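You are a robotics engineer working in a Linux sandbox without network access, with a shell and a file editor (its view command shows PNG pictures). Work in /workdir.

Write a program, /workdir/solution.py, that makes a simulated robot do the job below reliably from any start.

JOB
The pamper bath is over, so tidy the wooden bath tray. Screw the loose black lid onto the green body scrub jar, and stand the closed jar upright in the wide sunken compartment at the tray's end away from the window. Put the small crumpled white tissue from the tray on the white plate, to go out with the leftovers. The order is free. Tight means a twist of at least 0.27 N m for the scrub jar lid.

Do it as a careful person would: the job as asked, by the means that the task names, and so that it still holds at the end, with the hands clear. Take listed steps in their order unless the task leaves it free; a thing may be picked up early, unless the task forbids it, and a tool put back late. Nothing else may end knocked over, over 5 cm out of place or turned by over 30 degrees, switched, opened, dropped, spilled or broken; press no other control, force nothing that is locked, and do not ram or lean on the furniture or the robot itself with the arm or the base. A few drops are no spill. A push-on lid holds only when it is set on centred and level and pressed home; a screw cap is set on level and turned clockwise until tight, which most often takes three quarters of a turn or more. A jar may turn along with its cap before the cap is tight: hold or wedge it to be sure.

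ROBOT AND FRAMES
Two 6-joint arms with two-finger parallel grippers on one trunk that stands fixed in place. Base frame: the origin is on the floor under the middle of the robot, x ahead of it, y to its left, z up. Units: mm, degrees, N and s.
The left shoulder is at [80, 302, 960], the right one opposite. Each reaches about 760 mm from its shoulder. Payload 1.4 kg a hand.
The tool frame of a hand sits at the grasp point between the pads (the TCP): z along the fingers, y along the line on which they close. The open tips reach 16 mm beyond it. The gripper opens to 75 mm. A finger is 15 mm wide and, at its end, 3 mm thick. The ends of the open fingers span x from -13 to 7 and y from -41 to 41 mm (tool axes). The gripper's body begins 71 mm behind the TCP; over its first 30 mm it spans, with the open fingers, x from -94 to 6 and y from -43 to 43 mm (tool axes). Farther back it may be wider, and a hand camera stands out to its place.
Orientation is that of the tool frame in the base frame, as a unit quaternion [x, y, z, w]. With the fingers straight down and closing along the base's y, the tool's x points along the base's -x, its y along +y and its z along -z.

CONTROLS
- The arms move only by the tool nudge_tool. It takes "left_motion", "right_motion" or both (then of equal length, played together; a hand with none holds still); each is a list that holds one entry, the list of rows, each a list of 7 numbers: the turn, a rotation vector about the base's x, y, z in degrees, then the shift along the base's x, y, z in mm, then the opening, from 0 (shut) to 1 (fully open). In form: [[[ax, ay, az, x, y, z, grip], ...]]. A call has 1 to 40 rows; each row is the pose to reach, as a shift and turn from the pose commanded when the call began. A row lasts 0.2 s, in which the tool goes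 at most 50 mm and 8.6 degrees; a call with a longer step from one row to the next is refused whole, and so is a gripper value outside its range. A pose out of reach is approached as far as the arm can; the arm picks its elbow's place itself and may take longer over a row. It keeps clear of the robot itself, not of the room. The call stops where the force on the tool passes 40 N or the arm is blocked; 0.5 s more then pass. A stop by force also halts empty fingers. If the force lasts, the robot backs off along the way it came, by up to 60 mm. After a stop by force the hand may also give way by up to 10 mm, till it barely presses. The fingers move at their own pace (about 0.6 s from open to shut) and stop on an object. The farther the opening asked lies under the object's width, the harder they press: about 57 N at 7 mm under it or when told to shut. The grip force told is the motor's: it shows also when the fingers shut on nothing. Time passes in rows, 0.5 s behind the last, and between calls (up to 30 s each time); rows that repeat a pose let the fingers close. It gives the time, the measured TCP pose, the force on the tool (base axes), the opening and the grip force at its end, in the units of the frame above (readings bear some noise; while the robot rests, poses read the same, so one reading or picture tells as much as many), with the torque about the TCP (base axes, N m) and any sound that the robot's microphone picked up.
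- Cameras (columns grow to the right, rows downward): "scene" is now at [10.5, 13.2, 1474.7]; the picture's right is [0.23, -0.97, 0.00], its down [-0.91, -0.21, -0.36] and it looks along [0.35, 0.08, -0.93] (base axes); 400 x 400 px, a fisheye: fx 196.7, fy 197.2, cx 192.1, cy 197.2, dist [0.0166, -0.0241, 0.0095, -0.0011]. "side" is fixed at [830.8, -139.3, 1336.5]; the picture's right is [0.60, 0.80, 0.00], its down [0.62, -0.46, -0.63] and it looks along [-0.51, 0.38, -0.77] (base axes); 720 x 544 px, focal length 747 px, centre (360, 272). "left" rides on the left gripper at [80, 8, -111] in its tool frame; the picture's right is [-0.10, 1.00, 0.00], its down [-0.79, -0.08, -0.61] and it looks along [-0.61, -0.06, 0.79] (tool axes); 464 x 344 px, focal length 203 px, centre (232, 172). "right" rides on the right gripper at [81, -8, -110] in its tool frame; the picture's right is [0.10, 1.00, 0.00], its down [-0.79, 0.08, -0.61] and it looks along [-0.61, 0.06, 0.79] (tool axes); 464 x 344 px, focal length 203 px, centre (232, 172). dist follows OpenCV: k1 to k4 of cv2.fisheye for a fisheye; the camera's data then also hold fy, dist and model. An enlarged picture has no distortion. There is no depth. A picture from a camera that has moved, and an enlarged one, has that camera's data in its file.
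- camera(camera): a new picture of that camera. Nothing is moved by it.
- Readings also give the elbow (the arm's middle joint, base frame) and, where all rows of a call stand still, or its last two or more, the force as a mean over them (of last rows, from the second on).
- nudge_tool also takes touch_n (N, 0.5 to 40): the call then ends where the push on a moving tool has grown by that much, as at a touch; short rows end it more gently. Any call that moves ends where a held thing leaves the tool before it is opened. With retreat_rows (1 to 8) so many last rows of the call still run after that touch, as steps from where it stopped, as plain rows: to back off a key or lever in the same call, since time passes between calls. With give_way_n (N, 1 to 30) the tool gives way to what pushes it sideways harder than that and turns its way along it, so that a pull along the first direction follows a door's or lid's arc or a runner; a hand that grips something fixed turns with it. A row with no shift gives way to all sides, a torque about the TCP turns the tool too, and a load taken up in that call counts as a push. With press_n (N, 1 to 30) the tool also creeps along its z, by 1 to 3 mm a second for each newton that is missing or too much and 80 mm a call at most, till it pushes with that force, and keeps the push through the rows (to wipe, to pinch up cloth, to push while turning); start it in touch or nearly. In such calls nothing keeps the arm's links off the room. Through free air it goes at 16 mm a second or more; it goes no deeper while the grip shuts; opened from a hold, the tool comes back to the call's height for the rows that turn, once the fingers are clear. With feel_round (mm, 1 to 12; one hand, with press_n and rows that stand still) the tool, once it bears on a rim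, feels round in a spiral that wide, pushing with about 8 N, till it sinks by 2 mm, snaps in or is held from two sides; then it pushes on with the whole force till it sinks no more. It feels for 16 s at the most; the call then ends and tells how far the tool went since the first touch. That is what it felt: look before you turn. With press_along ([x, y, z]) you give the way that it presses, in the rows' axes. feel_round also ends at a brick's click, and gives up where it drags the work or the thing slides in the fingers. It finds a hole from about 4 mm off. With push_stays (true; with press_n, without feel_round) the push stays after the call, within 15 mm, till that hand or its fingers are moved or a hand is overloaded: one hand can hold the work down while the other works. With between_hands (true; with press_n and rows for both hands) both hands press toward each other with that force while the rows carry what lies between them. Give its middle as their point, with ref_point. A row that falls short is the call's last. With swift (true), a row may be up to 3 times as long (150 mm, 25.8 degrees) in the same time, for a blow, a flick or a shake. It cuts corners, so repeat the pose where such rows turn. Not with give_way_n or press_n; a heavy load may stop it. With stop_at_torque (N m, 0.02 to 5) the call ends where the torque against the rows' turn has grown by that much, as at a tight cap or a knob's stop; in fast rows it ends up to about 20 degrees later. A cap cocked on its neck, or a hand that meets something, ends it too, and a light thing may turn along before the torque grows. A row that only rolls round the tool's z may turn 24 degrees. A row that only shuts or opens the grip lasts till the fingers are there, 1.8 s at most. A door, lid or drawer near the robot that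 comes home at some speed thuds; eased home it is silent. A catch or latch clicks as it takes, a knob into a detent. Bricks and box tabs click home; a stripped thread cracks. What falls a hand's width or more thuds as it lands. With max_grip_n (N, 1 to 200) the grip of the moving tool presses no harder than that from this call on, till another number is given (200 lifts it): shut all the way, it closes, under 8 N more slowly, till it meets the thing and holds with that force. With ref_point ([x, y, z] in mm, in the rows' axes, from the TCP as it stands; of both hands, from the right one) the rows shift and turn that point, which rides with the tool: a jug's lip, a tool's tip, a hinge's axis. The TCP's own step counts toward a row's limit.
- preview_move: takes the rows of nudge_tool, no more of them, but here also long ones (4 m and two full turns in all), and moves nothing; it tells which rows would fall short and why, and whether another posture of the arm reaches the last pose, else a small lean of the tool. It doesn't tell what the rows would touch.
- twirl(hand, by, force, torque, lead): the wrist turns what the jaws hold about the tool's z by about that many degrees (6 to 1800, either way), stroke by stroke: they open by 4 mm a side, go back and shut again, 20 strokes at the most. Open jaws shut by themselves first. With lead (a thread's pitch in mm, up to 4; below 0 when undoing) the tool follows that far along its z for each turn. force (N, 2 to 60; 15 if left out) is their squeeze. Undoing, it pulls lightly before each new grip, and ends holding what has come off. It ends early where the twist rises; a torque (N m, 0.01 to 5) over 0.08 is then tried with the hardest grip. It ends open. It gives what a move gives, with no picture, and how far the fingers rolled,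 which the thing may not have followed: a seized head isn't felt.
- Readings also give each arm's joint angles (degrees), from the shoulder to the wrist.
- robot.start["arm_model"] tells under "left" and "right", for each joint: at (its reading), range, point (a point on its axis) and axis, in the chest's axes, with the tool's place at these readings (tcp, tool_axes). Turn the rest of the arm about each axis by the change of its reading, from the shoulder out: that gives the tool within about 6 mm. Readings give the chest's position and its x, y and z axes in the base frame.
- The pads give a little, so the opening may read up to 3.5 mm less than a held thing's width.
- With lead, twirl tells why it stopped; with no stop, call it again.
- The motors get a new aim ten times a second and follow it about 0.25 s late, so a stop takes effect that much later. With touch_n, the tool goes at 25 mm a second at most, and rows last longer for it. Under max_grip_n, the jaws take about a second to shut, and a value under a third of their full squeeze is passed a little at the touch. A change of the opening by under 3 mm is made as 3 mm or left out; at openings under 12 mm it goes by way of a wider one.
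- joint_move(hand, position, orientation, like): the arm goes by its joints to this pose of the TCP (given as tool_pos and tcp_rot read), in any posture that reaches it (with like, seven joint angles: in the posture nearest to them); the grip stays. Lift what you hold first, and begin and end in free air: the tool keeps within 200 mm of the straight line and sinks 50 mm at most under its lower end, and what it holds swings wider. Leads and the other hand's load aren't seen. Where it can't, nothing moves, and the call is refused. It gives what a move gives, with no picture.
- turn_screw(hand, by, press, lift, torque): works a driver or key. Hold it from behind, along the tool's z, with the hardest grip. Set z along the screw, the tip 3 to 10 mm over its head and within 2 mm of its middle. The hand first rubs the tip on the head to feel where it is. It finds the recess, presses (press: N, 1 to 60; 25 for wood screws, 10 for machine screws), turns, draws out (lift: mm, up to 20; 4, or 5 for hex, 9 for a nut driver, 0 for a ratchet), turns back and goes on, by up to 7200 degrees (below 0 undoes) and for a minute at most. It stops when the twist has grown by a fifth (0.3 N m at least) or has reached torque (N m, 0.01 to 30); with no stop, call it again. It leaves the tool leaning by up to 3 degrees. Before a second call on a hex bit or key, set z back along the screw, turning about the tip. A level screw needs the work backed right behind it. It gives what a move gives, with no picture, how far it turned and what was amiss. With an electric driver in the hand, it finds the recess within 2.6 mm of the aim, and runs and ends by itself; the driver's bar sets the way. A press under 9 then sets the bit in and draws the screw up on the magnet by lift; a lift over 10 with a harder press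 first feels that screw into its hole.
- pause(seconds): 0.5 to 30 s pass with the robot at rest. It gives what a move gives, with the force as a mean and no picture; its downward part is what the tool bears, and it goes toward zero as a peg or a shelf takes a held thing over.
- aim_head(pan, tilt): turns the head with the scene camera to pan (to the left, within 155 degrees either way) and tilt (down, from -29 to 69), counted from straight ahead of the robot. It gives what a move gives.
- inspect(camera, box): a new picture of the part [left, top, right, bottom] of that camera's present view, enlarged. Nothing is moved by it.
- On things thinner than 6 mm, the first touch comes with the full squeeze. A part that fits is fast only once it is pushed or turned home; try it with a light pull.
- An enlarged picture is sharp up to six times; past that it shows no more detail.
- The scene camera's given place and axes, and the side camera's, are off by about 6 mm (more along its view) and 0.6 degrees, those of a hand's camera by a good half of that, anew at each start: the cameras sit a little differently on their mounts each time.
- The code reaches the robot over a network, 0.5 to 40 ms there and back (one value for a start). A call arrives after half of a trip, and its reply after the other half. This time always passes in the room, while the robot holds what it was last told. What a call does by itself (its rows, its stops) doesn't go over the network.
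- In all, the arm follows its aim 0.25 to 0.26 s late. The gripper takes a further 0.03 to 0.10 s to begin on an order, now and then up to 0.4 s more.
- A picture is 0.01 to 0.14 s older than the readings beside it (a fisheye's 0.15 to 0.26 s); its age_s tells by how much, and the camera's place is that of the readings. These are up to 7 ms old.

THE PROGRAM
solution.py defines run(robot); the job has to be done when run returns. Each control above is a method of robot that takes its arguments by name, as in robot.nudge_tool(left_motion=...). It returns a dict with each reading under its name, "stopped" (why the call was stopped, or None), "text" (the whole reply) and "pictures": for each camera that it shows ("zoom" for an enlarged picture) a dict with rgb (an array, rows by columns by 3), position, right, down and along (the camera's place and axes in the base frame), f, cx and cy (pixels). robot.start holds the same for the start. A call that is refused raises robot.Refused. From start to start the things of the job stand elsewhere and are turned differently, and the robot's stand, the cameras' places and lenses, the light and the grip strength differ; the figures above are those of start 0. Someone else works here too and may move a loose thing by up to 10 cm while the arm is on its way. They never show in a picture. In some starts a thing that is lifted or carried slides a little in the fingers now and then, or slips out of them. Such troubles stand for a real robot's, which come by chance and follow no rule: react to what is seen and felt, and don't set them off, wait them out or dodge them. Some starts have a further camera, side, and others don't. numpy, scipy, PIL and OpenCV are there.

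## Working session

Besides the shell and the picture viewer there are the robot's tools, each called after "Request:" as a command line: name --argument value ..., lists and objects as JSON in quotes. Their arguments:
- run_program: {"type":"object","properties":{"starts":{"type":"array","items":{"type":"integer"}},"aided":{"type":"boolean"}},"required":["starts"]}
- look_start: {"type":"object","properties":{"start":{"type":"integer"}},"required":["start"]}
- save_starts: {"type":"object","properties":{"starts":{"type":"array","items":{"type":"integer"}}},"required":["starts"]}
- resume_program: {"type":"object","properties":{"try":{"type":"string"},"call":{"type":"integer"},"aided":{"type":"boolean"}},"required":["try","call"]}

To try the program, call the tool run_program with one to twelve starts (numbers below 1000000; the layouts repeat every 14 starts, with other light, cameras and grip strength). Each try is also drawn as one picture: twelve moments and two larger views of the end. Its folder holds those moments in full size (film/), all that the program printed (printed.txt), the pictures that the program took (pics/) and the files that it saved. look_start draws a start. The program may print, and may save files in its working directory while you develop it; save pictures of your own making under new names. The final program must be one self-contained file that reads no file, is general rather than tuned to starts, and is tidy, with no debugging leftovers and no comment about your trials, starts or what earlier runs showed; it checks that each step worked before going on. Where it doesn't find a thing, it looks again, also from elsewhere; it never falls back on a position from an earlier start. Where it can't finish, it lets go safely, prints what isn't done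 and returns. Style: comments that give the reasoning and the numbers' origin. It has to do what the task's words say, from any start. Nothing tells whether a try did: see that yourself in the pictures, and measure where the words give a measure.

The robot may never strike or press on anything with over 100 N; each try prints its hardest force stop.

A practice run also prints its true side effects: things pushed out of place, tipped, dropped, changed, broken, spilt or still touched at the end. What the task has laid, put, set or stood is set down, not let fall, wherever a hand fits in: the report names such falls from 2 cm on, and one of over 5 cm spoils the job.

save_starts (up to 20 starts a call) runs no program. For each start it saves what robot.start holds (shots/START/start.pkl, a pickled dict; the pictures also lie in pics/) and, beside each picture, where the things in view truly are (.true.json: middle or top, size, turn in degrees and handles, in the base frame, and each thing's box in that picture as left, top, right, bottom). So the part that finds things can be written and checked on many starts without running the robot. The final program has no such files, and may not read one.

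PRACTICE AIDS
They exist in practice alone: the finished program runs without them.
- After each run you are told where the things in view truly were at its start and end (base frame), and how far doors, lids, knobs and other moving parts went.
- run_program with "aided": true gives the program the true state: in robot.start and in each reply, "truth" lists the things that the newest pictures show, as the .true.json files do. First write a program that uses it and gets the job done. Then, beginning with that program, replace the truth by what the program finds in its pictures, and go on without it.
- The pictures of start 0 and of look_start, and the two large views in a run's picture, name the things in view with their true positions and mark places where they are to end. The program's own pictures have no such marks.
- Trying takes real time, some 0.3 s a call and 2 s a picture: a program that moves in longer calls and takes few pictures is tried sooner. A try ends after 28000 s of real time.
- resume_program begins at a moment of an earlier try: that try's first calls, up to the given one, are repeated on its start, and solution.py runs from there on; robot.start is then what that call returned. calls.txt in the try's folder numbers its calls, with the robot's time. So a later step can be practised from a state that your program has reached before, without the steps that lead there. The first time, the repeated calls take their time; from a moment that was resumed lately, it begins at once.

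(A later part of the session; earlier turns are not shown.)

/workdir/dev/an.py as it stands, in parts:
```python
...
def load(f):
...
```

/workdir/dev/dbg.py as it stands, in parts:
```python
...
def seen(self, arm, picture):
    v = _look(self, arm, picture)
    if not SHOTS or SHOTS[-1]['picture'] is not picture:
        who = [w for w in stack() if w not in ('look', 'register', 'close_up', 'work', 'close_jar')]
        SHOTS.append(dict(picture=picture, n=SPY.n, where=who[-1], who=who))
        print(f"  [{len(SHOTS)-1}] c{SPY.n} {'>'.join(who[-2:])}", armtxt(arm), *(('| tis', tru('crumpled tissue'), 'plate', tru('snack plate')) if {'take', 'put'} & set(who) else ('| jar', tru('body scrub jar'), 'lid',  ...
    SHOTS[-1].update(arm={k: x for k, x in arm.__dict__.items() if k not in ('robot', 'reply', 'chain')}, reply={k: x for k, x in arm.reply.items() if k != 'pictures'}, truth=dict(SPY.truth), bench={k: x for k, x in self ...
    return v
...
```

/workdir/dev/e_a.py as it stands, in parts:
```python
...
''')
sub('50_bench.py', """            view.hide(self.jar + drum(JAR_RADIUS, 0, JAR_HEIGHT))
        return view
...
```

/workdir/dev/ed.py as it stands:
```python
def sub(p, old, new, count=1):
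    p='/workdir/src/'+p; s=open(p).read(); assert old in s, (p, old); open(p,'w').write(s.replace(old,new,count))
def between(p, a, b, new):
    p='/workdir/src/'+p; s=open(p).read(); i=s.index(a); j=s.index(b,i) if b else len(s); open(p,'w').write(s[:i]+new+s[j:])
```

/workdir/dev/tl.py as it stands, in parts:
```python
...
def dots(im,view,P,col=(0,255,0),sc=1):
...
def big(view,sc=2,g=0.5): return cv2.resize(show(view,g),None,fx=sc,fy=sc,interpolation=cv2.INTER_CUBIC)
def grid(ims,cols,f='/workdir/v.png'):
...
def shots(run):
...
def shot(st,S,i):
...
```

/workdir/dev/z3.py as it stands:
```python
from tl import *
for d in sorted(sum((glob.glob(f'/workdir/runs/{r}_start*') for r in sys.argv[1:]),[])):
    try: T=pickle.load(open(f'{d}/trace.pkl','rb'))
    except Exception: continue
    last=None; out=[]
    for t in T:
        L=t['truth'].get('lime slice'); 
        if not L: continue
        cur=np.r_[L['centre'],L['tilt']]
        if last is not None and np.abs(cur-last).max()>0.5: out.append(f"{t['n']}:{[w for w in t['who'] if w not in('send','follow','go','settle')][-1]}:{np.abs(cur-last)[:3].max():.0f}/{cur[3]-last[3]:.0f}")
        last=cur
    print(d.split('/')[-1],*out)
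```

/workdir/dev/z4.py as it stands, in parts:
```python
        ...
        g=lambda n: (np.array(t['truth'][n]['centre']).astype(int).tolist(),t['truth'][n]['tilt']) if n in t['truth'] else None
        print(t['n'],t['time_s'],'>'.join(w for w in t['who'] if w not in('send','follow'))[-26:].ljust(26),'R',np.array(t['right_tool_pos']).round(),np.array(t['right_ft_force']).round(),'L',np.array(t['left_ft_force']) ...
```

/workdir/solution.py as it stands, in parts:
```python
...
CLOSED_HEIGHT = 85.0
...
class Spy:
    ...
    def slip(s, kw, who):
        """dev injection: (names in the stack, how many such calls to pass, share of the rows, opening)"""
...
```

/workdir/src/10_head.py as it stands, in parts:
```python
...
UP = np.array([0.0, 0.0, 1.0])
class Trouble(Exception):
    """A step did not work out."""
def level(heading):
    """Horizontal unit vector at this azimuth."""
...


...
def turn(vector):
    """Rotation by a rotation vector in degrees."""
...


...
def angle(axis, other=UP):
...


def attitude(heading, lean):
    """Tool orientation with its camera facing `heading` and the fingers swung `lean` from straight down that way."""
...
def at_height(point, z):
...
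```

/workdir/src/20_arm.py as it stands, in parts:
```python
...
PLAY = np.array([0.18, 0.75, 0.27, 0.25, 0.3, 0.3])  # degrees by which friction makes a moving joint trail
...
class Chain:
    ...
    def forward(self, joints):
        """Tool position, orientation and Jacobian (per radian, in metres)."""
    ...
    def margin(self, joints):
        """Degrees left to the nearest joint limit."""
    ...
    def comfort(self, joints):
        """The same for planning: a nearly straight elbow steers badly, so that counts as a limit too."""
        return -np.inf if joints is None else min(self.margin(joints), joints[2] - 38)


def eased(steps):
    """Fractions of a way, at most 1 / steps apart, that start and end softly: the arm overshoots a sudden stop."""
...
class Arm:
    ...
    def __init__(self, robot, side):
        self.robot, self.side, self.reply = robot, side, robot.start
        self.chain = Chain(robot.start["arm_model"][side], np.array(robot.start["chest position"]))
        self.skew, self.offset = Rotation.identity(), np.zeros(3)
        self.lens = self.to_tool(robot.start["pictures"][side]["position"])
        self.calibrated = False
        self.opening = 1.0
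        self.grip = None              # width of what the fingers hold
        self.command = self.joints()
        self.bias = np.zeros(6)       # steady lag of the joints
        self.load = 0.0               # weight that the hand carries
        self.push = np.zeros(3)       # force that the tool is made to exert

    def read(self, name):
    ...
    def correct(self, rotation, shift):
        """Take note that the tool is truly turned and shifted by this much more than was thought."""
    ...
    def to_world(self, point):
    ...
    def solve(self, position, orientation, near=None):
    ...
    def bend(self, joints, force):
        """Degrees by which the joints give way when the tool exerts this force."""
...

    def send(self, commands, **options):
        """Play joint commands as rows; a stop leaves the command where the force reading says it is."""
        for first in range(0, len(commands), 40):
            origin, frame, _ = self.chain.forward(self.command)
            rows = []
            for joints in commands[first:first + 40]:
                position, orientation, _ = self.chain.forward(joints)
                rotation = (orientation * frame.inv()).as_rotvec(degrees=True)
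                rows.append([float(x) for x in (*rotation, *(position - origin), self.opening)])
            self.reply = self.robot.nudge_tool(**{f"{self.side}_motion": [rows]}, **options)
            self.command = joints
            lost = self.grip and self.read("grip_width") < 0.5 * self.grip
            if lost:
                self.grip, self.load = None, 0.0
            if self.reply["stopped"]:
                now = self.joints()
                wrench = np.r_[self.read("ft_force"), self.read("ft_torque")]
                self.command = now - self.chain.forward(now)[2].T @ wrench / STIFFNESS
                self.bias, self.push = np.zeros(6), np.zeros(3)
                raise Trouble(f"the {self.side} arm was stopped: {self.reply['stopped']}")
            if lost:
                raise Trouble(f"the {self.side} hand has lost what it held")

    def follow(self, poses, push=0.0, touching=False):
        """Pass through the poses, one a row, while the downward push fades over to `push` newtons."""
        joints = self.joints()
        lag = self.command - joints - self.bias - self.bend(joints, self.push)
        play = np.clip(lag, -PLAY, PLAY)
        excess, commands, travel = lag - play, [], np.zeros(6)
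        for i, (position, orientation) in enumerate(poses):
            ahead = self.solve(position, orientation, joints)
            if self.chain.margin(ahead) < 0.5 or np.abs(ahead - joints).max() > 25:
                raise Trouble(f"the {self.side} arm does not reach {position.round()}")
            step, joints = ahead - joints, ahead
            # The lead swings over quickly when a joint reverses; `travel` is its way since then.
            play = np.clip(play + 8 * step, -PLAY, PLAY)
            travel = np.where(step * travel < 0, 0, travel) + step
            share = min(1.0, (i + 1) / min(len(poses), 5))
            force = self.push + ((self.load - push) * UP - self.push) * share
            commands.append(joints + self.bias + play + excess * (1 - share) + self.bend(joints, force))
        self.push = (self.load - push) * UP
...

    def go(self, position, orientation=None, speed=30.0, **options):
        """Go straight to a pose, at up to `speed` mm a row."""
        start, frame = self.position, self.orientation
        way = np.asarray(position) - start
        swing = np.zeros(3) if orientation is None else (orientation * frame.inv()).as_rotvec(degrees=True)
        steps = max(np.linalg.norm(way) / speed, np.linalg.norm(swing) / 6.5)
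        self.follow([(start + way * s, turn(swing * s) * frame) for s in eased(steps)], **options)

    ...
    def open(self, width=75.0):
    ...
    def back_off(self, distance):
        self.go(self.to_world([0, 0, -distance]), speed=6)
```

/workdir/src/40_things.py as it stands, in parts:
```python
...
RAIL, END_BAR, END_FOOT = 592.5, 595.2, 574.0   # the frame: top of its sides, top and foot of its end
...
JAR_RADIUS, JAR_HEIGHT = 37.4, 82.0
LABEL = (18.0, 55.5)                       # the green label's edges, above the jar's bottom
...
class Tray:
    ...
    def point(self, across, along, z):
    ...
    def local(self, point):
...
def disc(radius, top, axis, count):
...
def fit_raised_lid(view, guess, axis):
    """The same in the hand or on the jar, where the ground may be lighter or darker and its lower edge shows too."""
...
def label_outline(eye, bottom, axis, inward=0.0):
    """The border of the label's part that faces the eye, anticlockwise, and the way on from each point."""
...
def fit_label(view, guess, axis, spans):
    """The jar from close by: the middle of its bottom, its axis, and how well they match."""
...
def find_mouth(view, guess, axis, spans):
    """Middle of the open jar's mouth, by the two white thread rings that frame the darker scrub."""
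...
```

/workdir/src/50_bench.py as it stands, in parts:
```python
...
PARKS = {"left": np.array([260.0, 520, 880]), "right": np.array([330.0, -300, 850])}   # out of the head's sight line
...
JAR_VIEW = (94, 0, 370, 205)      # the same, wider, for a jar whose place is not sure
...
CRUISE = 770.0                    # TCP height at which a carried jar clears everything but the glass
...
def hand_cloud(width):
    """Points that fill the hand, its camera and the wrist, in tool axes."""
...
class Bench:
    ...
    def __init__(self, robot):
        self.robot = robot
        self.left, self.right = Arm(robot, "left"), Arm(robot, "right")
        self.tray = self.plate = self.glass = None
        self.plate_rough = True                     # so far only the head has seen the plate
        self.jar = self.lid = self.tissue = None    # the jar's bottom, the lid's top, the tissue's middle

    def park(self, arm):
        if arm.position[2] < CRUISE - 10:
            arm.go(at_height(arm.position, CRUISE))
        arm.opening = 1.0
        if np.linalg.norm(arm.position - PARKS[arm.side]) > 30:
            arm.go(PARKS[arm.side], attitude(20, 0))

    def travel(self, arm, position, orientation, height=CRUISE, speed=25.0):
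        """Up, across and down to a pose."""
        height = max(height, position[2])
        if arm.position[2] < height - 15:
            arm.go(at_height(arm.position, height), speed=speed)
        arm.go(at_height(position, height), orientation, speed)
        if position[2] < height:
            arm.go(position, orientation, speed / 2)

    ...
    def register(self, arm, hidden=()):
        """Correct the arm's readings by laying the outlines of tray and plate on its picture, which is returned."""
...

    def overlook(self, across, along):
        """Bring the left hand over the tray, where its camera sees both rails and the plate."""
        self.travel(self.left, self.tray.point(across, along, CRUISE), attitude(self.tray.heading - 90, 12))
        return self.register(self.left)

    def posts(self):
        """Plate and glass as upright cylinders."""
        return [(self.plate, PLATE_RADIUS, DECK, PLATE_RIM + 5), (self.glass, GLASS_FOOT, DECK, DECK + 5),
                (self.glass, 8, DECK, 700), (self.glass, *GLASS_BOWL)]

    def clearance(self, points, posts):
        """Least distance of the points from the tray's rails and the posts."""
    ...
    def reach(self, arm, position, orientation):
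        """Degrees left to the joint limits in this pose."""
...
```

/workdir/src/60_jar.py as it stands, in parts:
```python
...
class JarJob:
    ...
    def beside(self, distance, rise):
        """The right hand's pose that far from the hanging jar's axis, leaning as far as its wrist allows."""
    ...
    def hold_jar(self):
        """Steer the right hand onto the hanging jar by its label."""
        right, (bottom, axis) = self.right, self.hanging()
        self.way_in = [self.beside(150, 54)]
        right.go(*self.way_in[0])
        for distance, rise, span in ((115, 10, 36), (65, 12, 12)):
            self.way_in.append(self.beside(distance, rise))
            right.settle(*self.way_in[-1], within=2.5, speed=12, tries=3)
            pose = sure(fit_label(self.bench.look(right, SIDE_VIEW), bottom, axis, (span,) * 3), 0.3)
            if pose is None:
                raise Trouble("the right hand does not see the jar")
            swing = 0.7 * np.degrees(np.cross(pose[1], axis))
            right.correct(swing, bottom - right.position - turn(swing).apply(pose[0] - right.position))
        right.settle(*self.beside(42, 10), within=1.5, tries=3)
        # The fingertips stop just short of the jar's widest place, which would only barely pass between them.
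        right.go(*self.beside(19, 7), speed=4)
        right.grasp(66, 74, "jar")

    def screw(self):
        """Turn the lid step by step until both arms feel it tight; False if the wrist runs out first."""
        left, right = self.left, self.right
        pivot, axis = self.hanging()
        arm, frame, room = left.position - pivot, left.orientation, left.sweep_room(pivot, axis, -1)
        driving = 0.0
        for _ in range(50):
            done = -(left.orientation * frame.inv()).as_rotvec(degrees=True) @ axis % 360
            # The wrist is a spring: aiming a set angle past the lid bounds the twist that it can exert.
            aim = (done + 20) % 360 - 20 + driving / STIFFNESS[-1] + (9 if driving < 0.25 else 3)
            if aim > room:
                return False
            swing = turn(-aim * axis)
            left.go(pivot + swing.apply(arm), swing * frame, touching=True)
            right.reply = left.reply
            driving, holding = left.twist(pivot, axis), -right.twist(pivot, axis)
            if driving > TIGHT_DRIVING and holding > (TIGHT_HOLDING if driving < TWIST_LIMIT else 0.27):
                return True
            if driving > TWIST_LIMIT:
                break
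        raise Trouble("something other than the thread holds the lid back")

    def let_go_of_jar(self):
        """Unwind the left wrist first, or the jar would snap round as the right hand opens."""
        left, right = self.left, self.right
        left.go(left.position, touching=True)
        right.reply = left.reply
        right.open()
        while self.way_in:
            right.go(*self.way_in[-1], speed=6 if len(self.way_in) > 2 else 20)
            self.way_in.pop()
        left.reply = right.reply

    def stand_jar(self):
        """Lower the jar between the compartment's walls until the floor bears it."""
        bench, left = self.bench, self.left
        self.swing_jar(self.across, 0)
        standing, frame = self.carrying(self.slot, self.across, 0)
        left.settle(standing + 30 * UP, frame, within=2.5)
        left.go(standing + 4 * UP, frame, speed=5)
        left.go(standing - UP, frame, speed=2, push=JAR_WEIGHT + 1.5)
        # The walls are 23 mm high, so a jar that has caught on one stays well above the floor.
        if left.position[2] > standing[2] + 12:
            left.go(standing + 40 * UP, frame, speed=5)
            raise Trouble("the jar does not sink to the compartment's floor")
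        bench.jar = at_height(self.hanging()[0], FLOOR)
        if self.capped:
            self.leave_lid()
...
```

View /workdir/v.png

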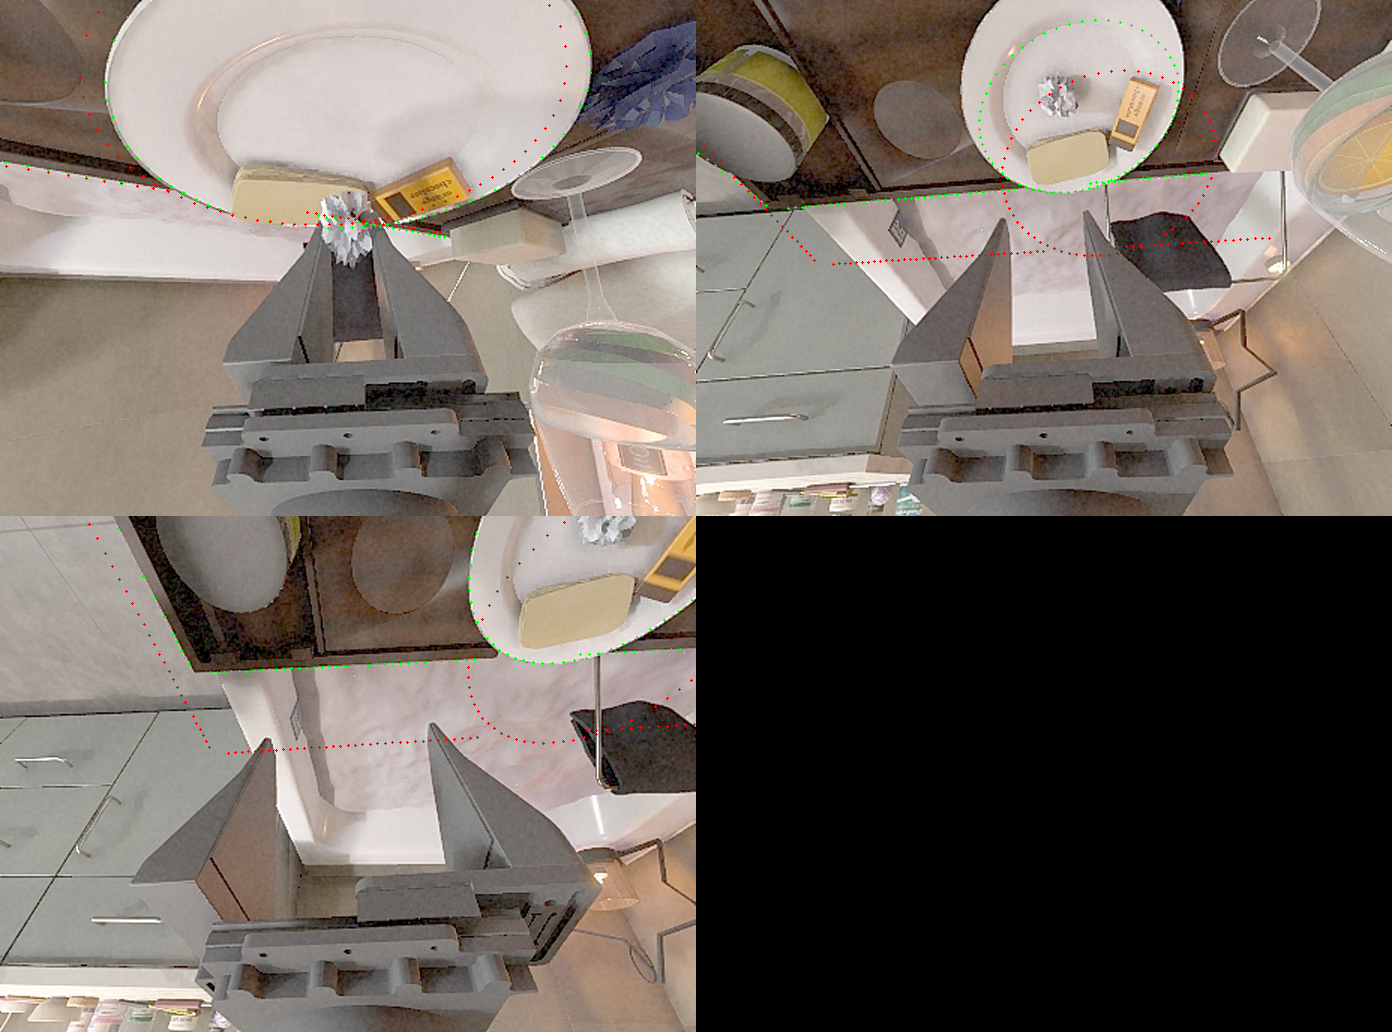

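```bash
cd /workdir/dev && cat > e_b.py <<'EOF'
from ed import *
sub('20_arm.py', """        self.robot, self.side, self.reply = robot, side, robot.start
""", """        self.robot, self.side, self.reply = robot, side, robot.start
        self.other = None             # the second arm
""")
sub('20_arm.py', """        self.skew, self.offset = Rotation.identity(), np.zeros(3)
        self.lens""", """        self.skew, self.offset = Rotation.identity(), np.zeros(3)
        self.lens""")
sub('20_arm.py', '''        """The same for planning: a nearly straight elbow steers badly, so that counts as a limit too."""
        return -np.inf if joints is None else min(self.margin(joints), joints[2] - 38)
''', '''        """The same for planning: with a nearly straight elbow the readings stray by centimetres, so that is a limit too."""
        return -np.inf if joints is None else min(self.margin(joints), joints[2] - 38)

    def clip(self, joints, spare):
        return np.clip(joints, self.limits[:, 0] + spare, self.limits[:, 1] - spare)

    def rows(self, start, path):
        """The path with joints put in between wherever a step is more than a row's 50 mm or 8.6 degrees."""
        rows = []
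        for first, last in zip([start] + path, path):
            (here, frame, _), (there, goal, _) = self.forward(first), self.forward(last)
            share = max(np.linalg.norm(there - here) / 45, np.degrees((goal * frame.inv()).magnitude()) / 8.2)
            rows += list(np.linspace(first, last, 2 + int(share))[1:])
        return rows
''')
between('20_arm.py', "    def send(self", "    def go(self", '''    def send(self, commands, **options):
        """Play joint commands as rows, which count from the last command."""
        commands = self.chain.rows(self.command, commands)
        for first in range(0, len(commands), 40):
            origin, frame, _ = self.chain.forward(self.command)
            rows = []
            for self.command in commands[first:first + 40]:
                position, orientation, _ = self.chain.forward(self.command)
                rotation = (orientation * frame.inv()).as_rotvec(degrees=True)
                rows.append([float(x) for x in (*rotation, *(position - origin), self.opening)])
            self.reply = self.other.reply = self.robot.nudge_tool(**{f"{self.side}_motion": [rows]}, **options)
            lost = self.grip and self.read("grip_width") < 0.5 * self.grip
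            if lost:
                self.grip, self.load = None, 0.0
            if self.reply["stopped"]:
                for arm in (self, self.other):   # a stop makes the measured pose the command, for both arms
                    arm.command, arm.push = arm.joints(), np.zeros(3)
                raise Trouble(self.reply["stopped"])
            if lost:
                raise Trouble(f"the {self.side} hand has lost what it held")

    def track(self, path, push=0.0, touching=False):
        """Pass through the joint positions, one a row, while the downward push fades over to `push` newtons."""
        joints = self.joints()
        lag = self.command - joints - self.bias - self.bend(joints, self.push)
        play = np.clip(lag, -PLAY, PLAY)
        excess, commands, travel = lag - play, [], np.zeros(6)
        for i, ahead in enumerate(path):
            step, joints = ahead - joints, ahead
            # The lead swings over quickly when a joint reverses; `travel` is its way since then.
            play = np.clip(play + 8 * step, -PLAY, PLAY)
            travel = np.where(step * travel < 0, 0, travel) + step
            share = min(1.0, (i + 1) / min(len(path), 5))
            force = self.push + ((self.load - push) * UP - self.push) * share
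            lead = self.bias + play + excess * (1 - share) + self.bend(joints, force)
            commands.append(self.chain.clip(joints + lead, 0.3))
        self.push = (self.load - push) * UP
        self.send(commands + commands[-1:])
        if not push and not touching:
            # Only joints that were really sliding tell their steady lag; the others may just be stuck.
            bias = self.bias + (joints - self.joints()) * np.where(np.abs(travel) > 0.3, 0.6, 0.3)
            self.bias = np.clip(bias, -2.5, 2.5)
            self.command = self.command - (bias - self.bias)   # no joint lags by more, so the command was misjudged

    def follow(self, poses, slack=1.0, **options):
        """The same for poses; a joint that should pass its limit by up to `slack` degrees just stays there."""
        path = [self.joints()]
        for position, orientation in poses:
            path.append(self.solve(position, orientation, path[-1]))
            if self.chain.margin(path[-1]) < -slack or np.abs(path[-1] - path[-2]).max() > 25:
                raise Trouble(f"the {self.side} arm does not reach {position.round()}")
        self.track([self.chain.clip(joints, 1.0) for joints in path[1:]], **options)

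    def glide(self, position, orientation):
        """Go to a pose with all joints turning evenly, on a curve that bends no joint further than its ends do."""
        start, end = self.joints(), self.solve(position, orientation, self.chain.at)
        if self.chain.margin(end) < 0:
            raise Trouble(f"the {self.side} arm does not reach {position.round()}")
        self.track([start + share * (end - start) for share in eased(np.abs(end - start).max() / 8)])

''')
sub('20_arm.py', "        self.go(self.to_world([0, 0, -distance]), speed=6)", "        self.go(self.to_world([0, 0, -distance]), speed=6, slack=20)")
sub('50_bench.py', """        self.tray = self.plate = self.glass = None
""", """        self.left.other, self.right.other = self.right, self.left
        self.tray = self.plate = self.glass = None
""")
between('50_bench.py', "    def park(self", "    def travel(", '''    def park(self, arm):
        if arm is self.left and arm.position[2] < CRUISE - 10:
            arm.go(at_height(arm.position, CRUISE), slack=20)
        arm.opening = 1.0
        arm.skew, arm.offset = Rotation.identity(), np.zeros(3)   # corrections hold only near where they were made
        if np.linalg.norm(arm.position - PARKS[arm.side]) > 30:
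            arm.glide(PARKS[arm.side], attitude(20, 0))

''')
between('50_bench.py', "    def overlook(self", "    def posts(", '''    def overlook(self, across, along):
        """Bring the left hand over the tray, or as near to that as it reaches well, and look at rails and plate."""
        frame = attitude(self.tray.heading - 90, 12)
        for back in range(0, 150, 10):
            position = self.tray.point(across - back, along, CRUISE)
            if self.reach(self.left, position, frame) > 10:
                break
        self.travel(self.left, position, frame)
        return self.register(self.left)

''')
sub('60_jar.py', """        self.way_in = [self.beside(150, 54)]
        right.go(*self.way_in[0])
""", """        self.way_in = [self.beside(125, 45)]
        right.glide(*self.way_in[0])   # a straight way would fold the forearm against the robot's shoulder
""")
sub('60_jar.py', """            right.reply = left.reply
            driving""", """            driving""")
between('60_jar.py', "    def let_go_of_jar(", "    def stand_jar(", '''    def let_go_of_jar(self):
        """Unwind the left wrist first, or the jar would snap round as the right hand opens."""
        self.left.go(self.left.position, touching=True)
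        self.right.open()
        while self.way_in:
            self.right.go(*self.way_in[-1], speed=6 if len(self.way_in) > 2 else 20, slack=20)
            self.way_in.pop()

''')
EOF
python3 e_b.py
cat > z9.py <<'EOF'
from tl import *
# all JAR_VIEW looks: per-hypothesis scores
for d in sorted(sum((glob.glob(f'/workdir/runs/{r}_start*') for r in sys.argv[1:]),[])):
    st,S=shots(d.split('/')[-1])
    for i,s in enumerate(S):
        if s['where']!='see_jar' or s['picture']['f']<250: continue
        A,v,tray,b,tru=shot(st,S,i); J=s['truth']['body scrub jar']
        if J['centre'][2]<500: continue
        L=s['truth'].get('scrub jar lid'); capped=np.linalg.norm(np.subtract(L['centre'],J['centre']))<55
        out=[]
        for h in [None]+list(range(0,360,45)):
            ax=UP if h is None else turn(25*level(h)).apply(UP)
            (bot,ax),m=fit_label(v,b['jar']+np.mean(LABEL)*(UP-ax),ax,(56,56,16))
            if m<0.3: continue
            rim,mm=find_mouth(v,bot+JAR_HEIGHT*ax,ax,(10,10,8)); (top,cax),mc=fit_raised_lid(v,bot+88*ax,ax)
            dev=(rim-bot-JAR_HEIGHT*ax) if mm>0.3 else top-bot-86*ax
            out.append((h is not None,-m,f"t{angle(ax):.0f} low{bot[2]-37*np.hypot(*ax[:2]):.0f} L{m:.2f} M{mm:.2f} C{mc:.2f}/{angle(cax,ax):.0f} d{np.linalg.norm(dev):.0f}"))
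        out.sort(); print(d.split('_')[-1][5:].ljust(5),str(i).ljust(2),'cap ' if capped else 'open',f"t{J['tilt']}",' | '.join(o[2] for o in out[:3]),flush=True)
EOF
time python3 z9.py 042
```

```text
10    2  open t0 t2 low588 L0.80 M0.52 C0.66/2 d3 | t16 low589 L0.52 M0.25 C0.44/10 d8 | t21 low590 L0.45 M0.03 C0.40/7 d6
10    8  open t0 t1 low565 L0.62 M0.70 C0.74/4 d6 | t20 low562 L0.39 M0.43 C0.36/0 d16 | t15 low568 L0.38 M0.41 C0.54/4 d16
10    23 cap  t0 t2 low568 L0.59 M0.18 C0.77/2 d2 | t20 low548 L0.45 M0.17 C0.50/4 d14 | t15 low543 L0.39 M0.17 C0.73/14 d28
12    2  open t0 t2 low592 L0.80 M0.62 C0.69/2 d3 | t22 low567 L0.66 M0.33 C0.52/3 d22 | t17 low561 L0.38 M0.33 C0.61/15 d15
12    8  open t0 t2 low567 L0.46 M0.70 C0.75/3 d6 | t21 low559 L0.68 M0.41 C0.58/5 d20 | t24 low539 L0.41 M0.34 C0.16/5 d17
12    12 open t0 t2 low572 L0.68 M0.67 C0.49/7 d2 | t23 low539 L0.42 M0.19 C0.21/6 d17 | t18 low539 L0.41 M0.32 C0.60/6 d15
12    18 open t0 t2 low571 L0.48 M0.69 C0.75/2 d2 | t21 low535 L0.30 M0.34 C0.60/19 d16
12    33 cap  t0 t2 low569 L0.54 M0.17 C0.75/4 d5 | t17 low558 L0.43 M0.13 C0.55/16 d19 | t19 low548 L0.34 M0.14 C0.34/7 d15
13    2  open t0 t1 low586 L0.88 M0.67 C0.71/7 d2 | t20 low586 L0.52 M0.23 C0.48/13 d4 | t16 low557 L0.45 M0.33 C0.63/15 d15
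13    8  open t0 t1 low564 L0.54 M0.70 C0.73/3 d5 | t26 low537 L0.42 M0.27 C0.34/5 d8 | t17 low545 L0.41 M0.38 C0.71/20 d14
13    23 cap  t0 t2 low568 L0.59 M0.11 C0.88/3 d3 | t19 low534 L0.41 M0.16 C0.46/14 d28 | t21 low564 L0.41 M0.10 C0.43/3 d12
14    2  open t0 t2 low589 L0.89 M0.62 C0.63/3 d1 | t15 low562 L0.45 M0.35 C0.54/7 d15 | t13 low573 L0.41 M0.42 C0.64/10 d16
14    8  open t0 t3 low575 L0.64 M0.70 C0.75/2 d8 | t22 low542 L0.52 M0.51 C0.60/7 d22 | t23 low553 L0.43 M0.47 C0.25/3 d17
14    23 cap  t0 t2 low570 L0.50 M0.11 C0.78/3 d1 | t19 low551 L0.70 M0.17 C0.52/3 d15 | t13 low560 L0.41 M0.11 C0.77/14 d15
15    2  open t0 t2 low587 L0.80 M0.63 C0.69/2 d3 | t19 low559 L0.43 M0.35 C0.51/16 d16 | t15 low561 L0.41 M0.38 C0.64/11 d15
15    8  open t0 t3 low571 L0.66 M0.69 C0.74/2 d6 | t21 low548 L0.66 M0.49 C0.60/4 d21 | t25 low556 L0.41 M0.42 C0.29/5 d17
16    2  open t0 t1 low587 L0.89 M0.64 C0.60/6 d1 | t5 low581 L0.52 M0.57 C0.60/3 d8 | t20 low591 L0.46 M0.22 C0.46/11 d14
16    8  open t0 t2 low569 L0.61 M0.69 C0.76/3 d0 | t20 low560 L0.57 M0.39 C0.55/6 d16 | t18 low536 L0.41 M0.36 C0.74/22 d18
16    23 cap  t0 t2 low566 L0.68 M0.13 C0.82/2 d4 | t22 low548 L0.55 M0.15 C0.46/1 d15 | t18 low533 L0.41 M0.16 C0.51/12 d27
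17    2  open t0 t2 low588 L0.79 M0.59 C0.63/3 d1 | t20 low586 L0.68 M0.20 C0.65/5 d19 | t16 low594 L0.46 M0.17 C0.32/9 d10
17    8  open t0 t2 low568 L0.66 M0.68 C0.75/3 d1 | t15 low568 L0.46 M0.46 C0.62/11 d17 | t19 low532 L0.41 M0.32 C0.63/15 d15
17    23 cap  t0 t1 low560 L0.54 M0.20 C0.77/1 d13 | t21 low563 L0.45 M0.19 C0.50/11 d12 | t15 low536 L0.36 M0.21 C0.72/16 d33
18    2  open t0 t2 low584 L0.79 M0.60 C0.69/3 d3 | t21 low581 L0.71 M0.23 C0.44/8 d10 | t20 low580 L0.43 M0.24 C0.51/12 d10
18    6  open t0 t2 low582 L0.84 M0.58 C0.72/3 d3 | t21 low576 L0.66 M0.29 C0.58/4 d16 | t16 low552 L0.41 M0.28 C0.63/12 d19
18    12 open t0 t2 low557 L0.61 M0.67 C0.72/3 d9 | t19 low554 L0.61 M0.51 C0.69/8 d21 | t17 low545 L0.34 M0.40 C0.64/13 d17
18    27 cap  t0 t9 low573 L0.43 M0.18 C0.57/3 d9 | t21 low552 L0.34 M0.16 C0.46/4 d11 | t21 low535 L0.33 M0.34 C0.33/5 d14
18    31 cap  t0 t6 low570 L0.70 M0.08 C0.75/7 d2 | t21 low568 L0.47 M0.10 C0.81/19 d4 | t13 low536 L0.39 M0.08 C0.70/6 d13
19    2  open t0 t2 low583 L0.70 M0.55 C0.65/3 d6 | t18 low553 L0.43 M0.25 C0.62/10 d16 | t24 low558 L0.38 M0.31 C0.44/7 d18
19    8  open t0 t3 low563 L0.45 M0.67 C0.77/3 d6 | t25 low539 L0.44 M0.29 C0.30/14 d5 | t21 low541 L0.43 M0.49 C0.69/6 d18
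19    23 cap  t0 t4 low568 L0.64 M0.17 C0.83/4 d2 | t19 low536 L0.41 M0.12 C0.36/17 d18 | t19 low553 L0.41 M0.16 C0.43/7 d10
20    2  open t0 t2 low587 L0.79 M0.56 C0.60/3 d3 | t21 low559 L0.50 M0.15 C0.46/8 d7 | t16 low560 L0.41 M0.28 C0.51/8 d9
20    8  open t0 t1 low556 L0.46 M0.68 C0.74/4 d14 | t22 low524 L0.41 M0.30 C0.62/14 d25 | t22 low535 L0.41 M0.32 C0.30/8 d18
20    23 cap  t0 t2 low570 L0.75 M0.20 C0.62/5 d10 | t22 low541 L0.68 M0.18 C0.38/8 d8 | t14 low566 L0.48 M0.18 C0.50/10 d7
21    2  open t0 t2 low590 L0.89 M0.64 C0.63/6 d2 | t10 low575 L0.46 M0.52 C0.62/7 d16 | t25 low575 L0.45 M0.12 C0.29/5 d9
21    8  open t0 t2 low571 L0.62 M0.69 C0.75/2 d2 | t18 low538 L0.41 M0.36 C0.74/21 d18 | t23 low543 L0.41 M0.37 C0.17/8 d17
21    23 cap  t0 t3 low570 L0.68 M0.15 C0.82/4 d3 | t22 low558 L0.41 M0.11 C0.30/5 d11 | t22 low538 L0.40 M0.34 C0.24/8 d18
23    2  open t0 t2 low589 L0.82 M0.63 C0.71/2 d6 | t22 low593 L0.71 M0.09 C0.33/10 d6 | t17 low588 L0.50 M0.32 C0.48/9 d18
23    8  open t0 t3 low568 L0.61 M0.68 C0.72/3 d5 | t22 low557 L0.71 M0.41 C0.69/6 d20 | t19 low532 L0.39 M0.35 C0.68/23 d15
23    12 open t0 t3 low569 L0.66 M0.65 C0.73/2 d7 | t21 low570 L0.45 M0.11 C0.44/13 d11 | t14 low548 L0.36 M0.52 C0.67/14 d17
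23    27 cap  t0 t3 low566 L0.70 M0.21 C0.65/4 d2 | t15 low539 L0.45 M0.21 C0.63/16 d27 | t12 low555 L0.32 M0.22 C0.61/13 d15
real	6m10.066s
user	6m8.425s
sys	0m3.708s
```

```bash
cd /workdir/dev && cat > e_c.py <<'EOF'
from ed import *
between('40_things.py', "def find_jar(", "def find_mouth(", '''def fit_jar(view, guess, axis):
    """The same, judged also by its round top, open or closed: the label alone can pass for a tilted one."""
    (bottom, axis), label = fit_label(view, guess + np.mean(LABEL) * (UP - axis), axis, (56, 56, 16))
    if label < 0.3:
        return (bottom, axis), 0.0
    (top, top_axis), edge = fit_raised_lid(view, bottom + CLOSED_HEIGHT * axis, axis)
    discord = angle(top_axis, axis) + max(np.linalg.norm(top - bottom - CLOSED_HEIGHT * axis) - 10, 0)
    return (bottom, axis), (label + edge) / 2 - discord / 80


def find_jar(view, guess):
    """The jar may have been moved, or may lean on one of the tray's bars after a slip."""
    best = fit_jar(view, guess, UP)
    if best[1] < 0.45 or angle(best[0][1]) > 8:
        for heading in range(0, 360, 45):
            best = max(best, fit_jar(view, guess, turn(25 * level(heading)).apply(UP)), key=lambda pair: pair[1])
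    return best


''')
EOF
python3 e_c.py; cd ..; ./build r1; cat > dev/x_lime.py <<'EOF'
import numpy as np
from scipy.spatial.transform import Rotation as Ro
def lime(rep):
    T={t['name']:t for t in rep.get('truth') or []}
    return [(n,T[n]['centre'],T[n]['tilt']) for n in ('lime slice','body scrub jar','bath tray','wine glass') if n in T]
def run(robot):
    print(lime(robot.start))
    for i in range(12):
        rep=robot.nudge_tool(left_motion=[[[0,0,0,0,0,0,0]]*8]); print(rep['time_s'],lime(rep))
EOF
cp dev/x_lime.py solution.py
```

```text
1642 solution.py
```

Request:
resume_program --try "042_start20" --call 86 --aided true

```text
start 20: the program ran to its end; ended at 181 s after 12 calls; force stops 0; side effects: bath tray is still touched; scrub jar is still touched; scrub jar/cap is still touched; picture: runs/043_start20/film.png
truly, at the start (base frame, mm): body scrub jar middle [486.0, 141.0, 629.0], turned 140.0 degrees; bath tray's end compartment top [438.0, 28.0, 570.0], turned -45.0 degrees; crumpled tissue middle [665.0, 365.0, 604.0], turned -15.0 degrees; snack plate middle [643.0, 202.0, 598.0], turned -45.0 degrees; crumpled wrapper middle [631.0, 328.0, 599.0], turned -35.0 degrees; orange slice middle [722.0, 334.0, 733.0], turned -52.0 degrees; wine glass middle [733.0, 345.0, 697.0], turned -45.0 degrees; lime slice middle [733.0, 346.0, 721.0], turned -50.0 degrees; scrub jar lid middle [552.0, 71.0, 595.0], turned -45.0 degrees; orange slice middle [743.0, 355.0, 722.0], turned -44.0 degrees; chocolate bar middle [691.0, 235.0, 604.0], turned -56.0 degrees; bath tray middle [660.0, 250.0, 580.0], turned -45.0 degrees; cheese slice middle [677.0, 165.0, 606.0], turned -33.0 degrees; cheese slice middle [675.0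, 165.0, 602.0], turned -38.0 degrees
truly, at the end (base frame, mm): body scrub jar middle [450.0, 45.0, 653.0], turned 31.0 degrees; bath tray's end compartment top [438.0, 28.0, 570.0], turned -45.0 degrees; crumpled tissue middle [665.0, 365.0, 604.0], turned -15.0 degrees; snack plate middle [643.0, 202.0, 598.0], turned -45.0 degrees; scrub jar lid middle [455.0, 56.0, 687.0], turned -33.0 degrees; cheese slice middle [675.0, 165.0, 602.0], turned -38.0 degrees; cheese slice middle [677.0, 165.0, 606.0], turned -33.0 degrees; chocolate bar middle [691.0, 235.0, 604.0], turned -56.0 degrees; bath tray middle [660.0, 250.0, 580.0], turned -45.0 degrees; crumpled wrapper middle [631.0, 328.0, 599.0], turned -35.0 degrees; orange slice middle [722.0, 334.0, 733.0], turned -52.0 degrees; wine glass middle [733.0, 345.0, 697.0], turned -45.0 degrees; lime slice middle [733.0, 346.0, 721.0], turned -50.0 degrees; orange slice middle [743.0, 355.0, 722.0], turned -44.0 degrees; make-up cloth middle [849.0, 162.0, 647.0], its own corners [[813.0, 120.0, 594.0], [895.0, 201.0, 603.0], [883.0, 199.0, 591.0], [797.0, 122.0, 597.0]], 12% lying open; wire book rest middle [852.0, 198.0, 667.0], turned to -0.0 degrees (shut 0.0, open 35.0)
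truly, parts that move: wire book rest turns from 0 (shut) to 35 (open) degrees: -0 at the start, -0 to -0 on the way, -0 at the end
[('lime slice', [733.0, 346.0, 721.0], 55), ('body scrub jar', [450.0, 45.0, 653.0], 18), ('bath tray', [660.0, 250.0, 580.0], 0), ('wine glass', [733.0, 345.0, 697.0], 0)]
158.0 [('lime slice', [733.0, 346.0, 721.0], 55), ('body scrub jar', [450.0, 45.0, 653.0], 18), ('bath tray', [660.0, 250.0, 580.0], 0), ('wine glass', [733.0, 345.0, 697.0], 0)]
160.1 [('lime slice', [733.0, 346.0, 721.0], 55), ('body scrub jar', [450.0, 45.0, 653.0], 18), ('bath tray', [660.0, 250.0, 580.0], 0), ('wine glass', [733.0, 345.0, 697.0], 0)]
162.2 [('lime slice', [733.0, 346.0, 721.0], 55), ('body scrub jar', [450.0, 45.0, 653.0], 18), ('bath tray', [660.0, 250.0, 580.0], 0), ('wine glass', [733.0, 345.0, 697.0], 0)]
164.3 [('lime slice', [733.0, 346.0, 721.0], 55), ('body scrub jar', [450.0, 45.0, 653.0], 18), ('bath tray', [660.0, 250.0, 580.0], 0), ('wine glass', [733.0, 345.0, 697.0], 0)]
166.5 [('lime slice', [733.0, 346.0, 721.0], 55), ('body scrub jar', [450.0, 45.0, 653.0], 18), ('bath tray', [660.0, 250.0, 580.0], 0), ('wine glass', [733.0, 345.0, 697.0], 0)]
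168.6 [('lime slice', [733.0, 346.0, 721.0], 55), ('body scrub jar', [450.0, 45.0, 653.0], 18), ('bath tray', [660.0, 250.0, 580.0], 0), ('wine glass', [733.0, 345.0, 697.0], 0)]
170.8 [('lime slice', [733.0, 346.0, 721.0], 55), ('body scrub jar', [450.0, 45.0, 653.0], 18), ('bath tray', [660.0, 250.0, 580.0], 0), ('wine glass', [733.0, 345.0, 697.0], 0)]
172.9 [('lime slice', [733.0, 346.0, 721.0], 55), ('body scrub jar', [450.0, 45.0, 653.0], 18), ('bath tray', [660.0, 250.0, 580.0], 0), ('wine glass', [733.0, 345.0, 697.0], 0)]
175.0 [('lime slice', [733.0, 346.0, 721.0], 55), ('body scrub jar', [450.0, 45.0, 653.0], 18), ('bath tray', [660.0, 250.0, 580.0], 0), ('wine glass', [733.0, 345.0, 697.0], 0)]
177.2 [('lime slice', [733.0, 346.0, 721.0], 55), ('body scrub jar', [450.0, 45.0, 653.0], 18), ('bath tray', [660.0, 250.0, 580.0], 0), ('wine glass', [733.0, 345.0, 697.0], 0)]
179.3 [('lime slice', [733.0, 346.0, 721.0], 55), ('body scrub jar', [450.0, 45.0, 653.0], 18), ('bath tray', [660.0, 250.0, 580.0], 0), ('wine glass', [733.0, 345.0, 697.0], 0)]
181.4 [('lime slice', [733.0, 346.0, 721.0], 55), ('body scrub jar', [450.0, 45.0, 653.0], 18), ('bath tray', [660.0, 250.0, 580.0], 0), ('wine glass', [733.0, 345.0, 697.0], 0)]
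```

```bash
cd /workdir; ls runs/043_start20 runs/043_start20/pics | head -30; cd dev; cat > z10.py <<'EOF'
from tl import *
for run in sys.argv[1:]:
    st,S=shots(run); T=pickle.load(open(f'/workdir/runs/{run}/trace.pkl','rb'))
    i=[i for i,s in enumerate(S) if s['where']=='hold_jar'][1]
    A,v,tray,b,tru=shot(st,S,i)
    # refine the right pose with the rails as seen in the hold pictures is not possible; use the label corrections
    line=[l for l in open(f'/workdir/runs/{run}/printed.txt') if 'corr' in l and 'm0.00' in l][1]
    import re; x=np.array(re.findall(r'-?\d+\.\d*',line.split('m0')[0]),float); A.correct(x[:3],x[3:6])
    t=[t for t in T if 'screw' in t['who']][3]; A.reply=t
    P=A.to_world(hand_cloud(72)); L=tray.local(P); C=hand_cloud(72)
    bar=np.hypot((np.abs(L[:,1]-7)-7).clip(0),(L[:,2]-END_BAR).clip(0)); j=bar.argmin()
    lean=angle(-A.orientation.apply([0,0,1])); roll=np.degrees(np.arcsin(A.orientation.apply([0,1,0])[2]))
    print(run,'tcp',tray.local(A.position),f'lean {lean:.0f} roll {roll:.0f} h{A.heading:.0f} skew',A.skew.as_rotvec(degrees=True),f'bar gap {bar[j]:.0f} at',C[j],'lowest',L[L[:,2].argmin()],'jar',tray.local(np.array(t['truth']['body scrub jar']['centre'])))
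EOF
python3 z10.py 042_start{10,13,14,16,17,18,19,20,21}
```

```text
runs/043_start20:
calls.txt
film
film.png
printed.txt
solution.py
042_start10 tcp [  5.6  70.8 643.4] lean 67 roll -0 h68 skew [-8.7  3.2  0.3] bar gap 38 at [  80.  -26. -102.] lowest [ 34.1 -65.8 582.6] jar [  4.7  96.1 655. ]
042_start13 tcp [  6.6  73.2 645.5] lean 62 roll -0 h68 skew [-11.6   3.8   0.5] bar gap 42 at [  92.  -26. -102.] lowest [ 38.4 -67.2 596. ] jar [ -1.8 105.8 656. ]
042_start14 tcp [  4.8  83.5 643. ] lean 66 roll -0 h68 skew [-10.    4.    0.1] bar gap 27 at [  86.  -26. -102.] lowest [ 34.7 -53.9 584.7] jar [ -9.2 107.2 653. ]
042_start16 tcp [  5.   80.6 643. ] lean 67 roll -0 h68 skew [-6.6  3.2 -0.2] bar gap 29 at [  86.  -26. -102.] lowest [ 32.2 -56.  581.4] jar [  5.2 104.1 655. ]
042_start17 tcp [ 10.8  83.6 642.9] lean 66 roll -0 h68 skew [-11.3   2.    0.5] bar gap 26 at [  86.  -26. -102.] lowest [ 42.  -53.2 583.8] jar [  7.3 112.3 653. ]
042_start18 tcp [  3.8  78.9 640.1] lean 67 roll -0 h68 skew [-10.9   1.9   1.1] bar gap 29 at [  80.  -26. -102.] lowest [ 31.8 -57.5 578.6] jar [ -8.4 114.2 651. ]
042_start19 tcp [  9.1  82.8 644.8] lean 65 roll -0 h68 skew [-12.    6.6  -1. ] bar gap 29 at [  92.  -26. -102.] lowest [ 40.5 -54.7 587.5] jar [  3.9 118.2 660. ]
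042_start20 tcp [  8.9  87.1 639.8] lean 67 roll 0 h67 skew [-10.6   1.8   0.6] bar gap 21 at [  80.  -26. -102.] lowest [ 84.7 -29.2 577.3] jar [ -0.2 100.3 652. ]
042_start21 tcp [  9.6  79.9 645.6] lean 67 roll -0 h68 skew [-7.7  2.3  0.4] bar gap 30 at [  86.  -26. -102.] lowest [ 38.5 -56.1 583.7] jar [  0.2 101.1 656. ]ls: cannot access 'runs/043_start20/pics': No such file or directory
```

View /workdir/runs/043_start20/film.png

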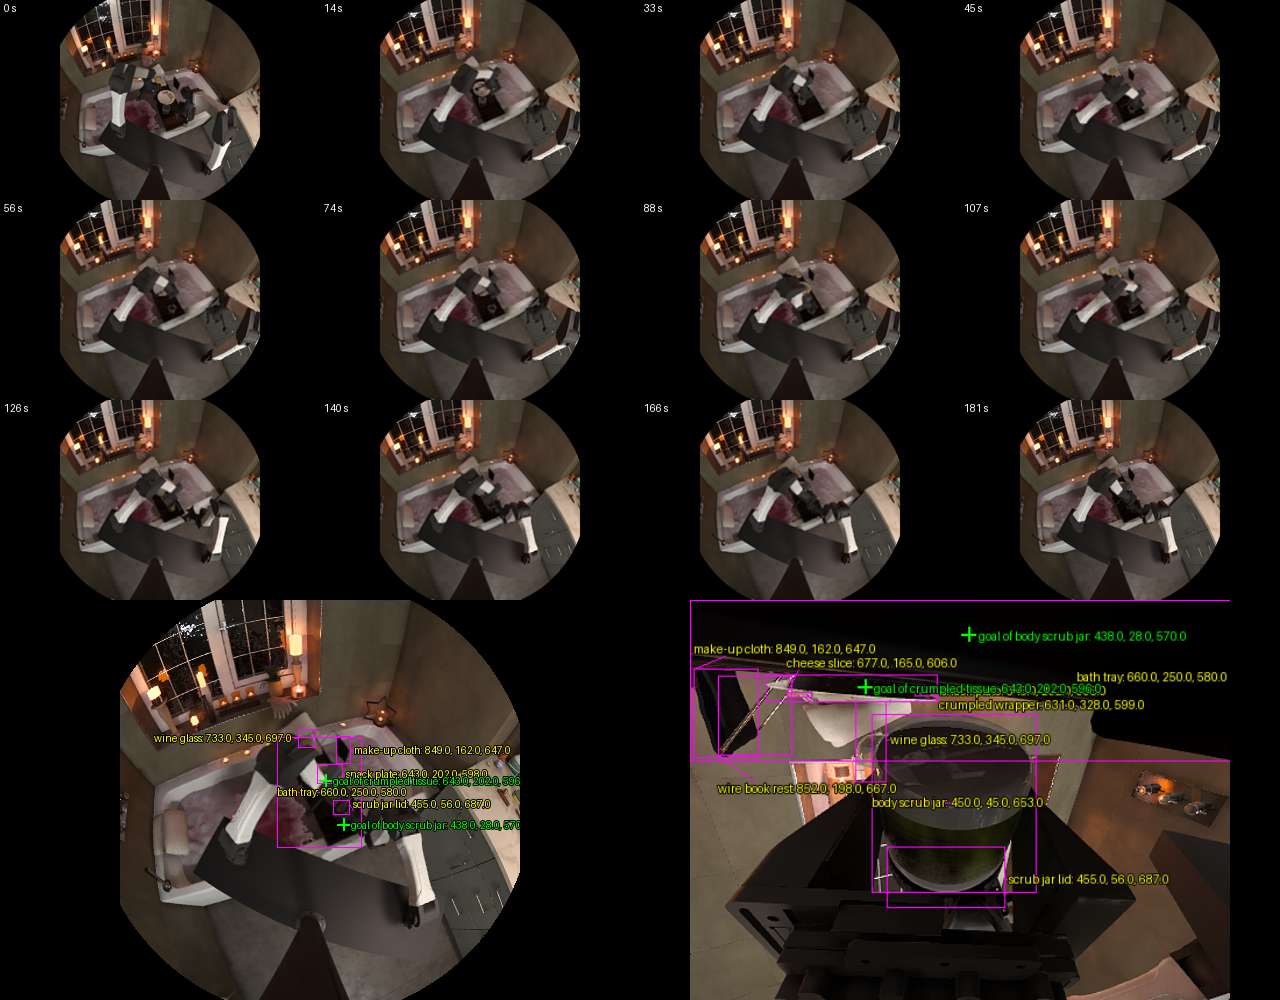

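```bash
cd /workdir/dev; cat > z11.py <<'EOF'
from tl import *
ims=[]
for run in sys.argv[1:]:
    st,S=shots(run)
    for i in [i for i,s in enumerate(S) if s['where']=='hold_jar'][:2]:
        A,v,tray,b,tru=shot(st,S,i); c=tru('body scrub jar'); ax=tru('scrub jar lid')-c; ax/=np.linalg.norm(ax); bot=c-41*ax
        (fb,fa),m=fit_label(v,bot,ax,(30,30,30)); im=big(v,1,0.42)
        dots(im,v,fb+label_outline(v.eye,fb,fa)[0],(0,0,255)); dots(im,v,disc(36.5,fb,fa,64)[0],(255,255,0)); dots(im,v,disc(37.4,fb+85*fa,fa,64)[0],(255,255,0)); dots(im,v,disc(37.4,fb+71*fa,fa,64)[0],(255,0,255))
        print(run,i,'eye',tray.local(v.eye),'dev',tray.axes@(fb-bot),np.degrees(np.cross(fa,ax)),round(m,2)); ims.append(im)
grid(ims,2)
EOF
python3 z11.py 042_start{20,18}; grep -h "m0.00" ../runs/040_start{1012,2113,3214}/printed.txt ../runs/039_start{4,5,6}/printed.txt
```

```text
042_start20 19 eye [  97.4 -119.1  614.8] dev [-9.5  0.8  6.5] [-8.1 -0.6  1.1] 0.68
042_start20 20 eye [ 79.  -70.8 615.8] dev [-9.8 16.6 11.6] [-7.9  4.8 -0.7] 0.64
042_start18 23 eye [ 101.5 -134.3  618.9] dev [-8.5 13.3 -2.1] [-7.  -1.2  1.4] 0.61
042_start18 24 eye [ 82.7 -86.3 620.7] dev [-8.4 16.7 15.6] [-9.   4.7 -0.3] 0.5
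```

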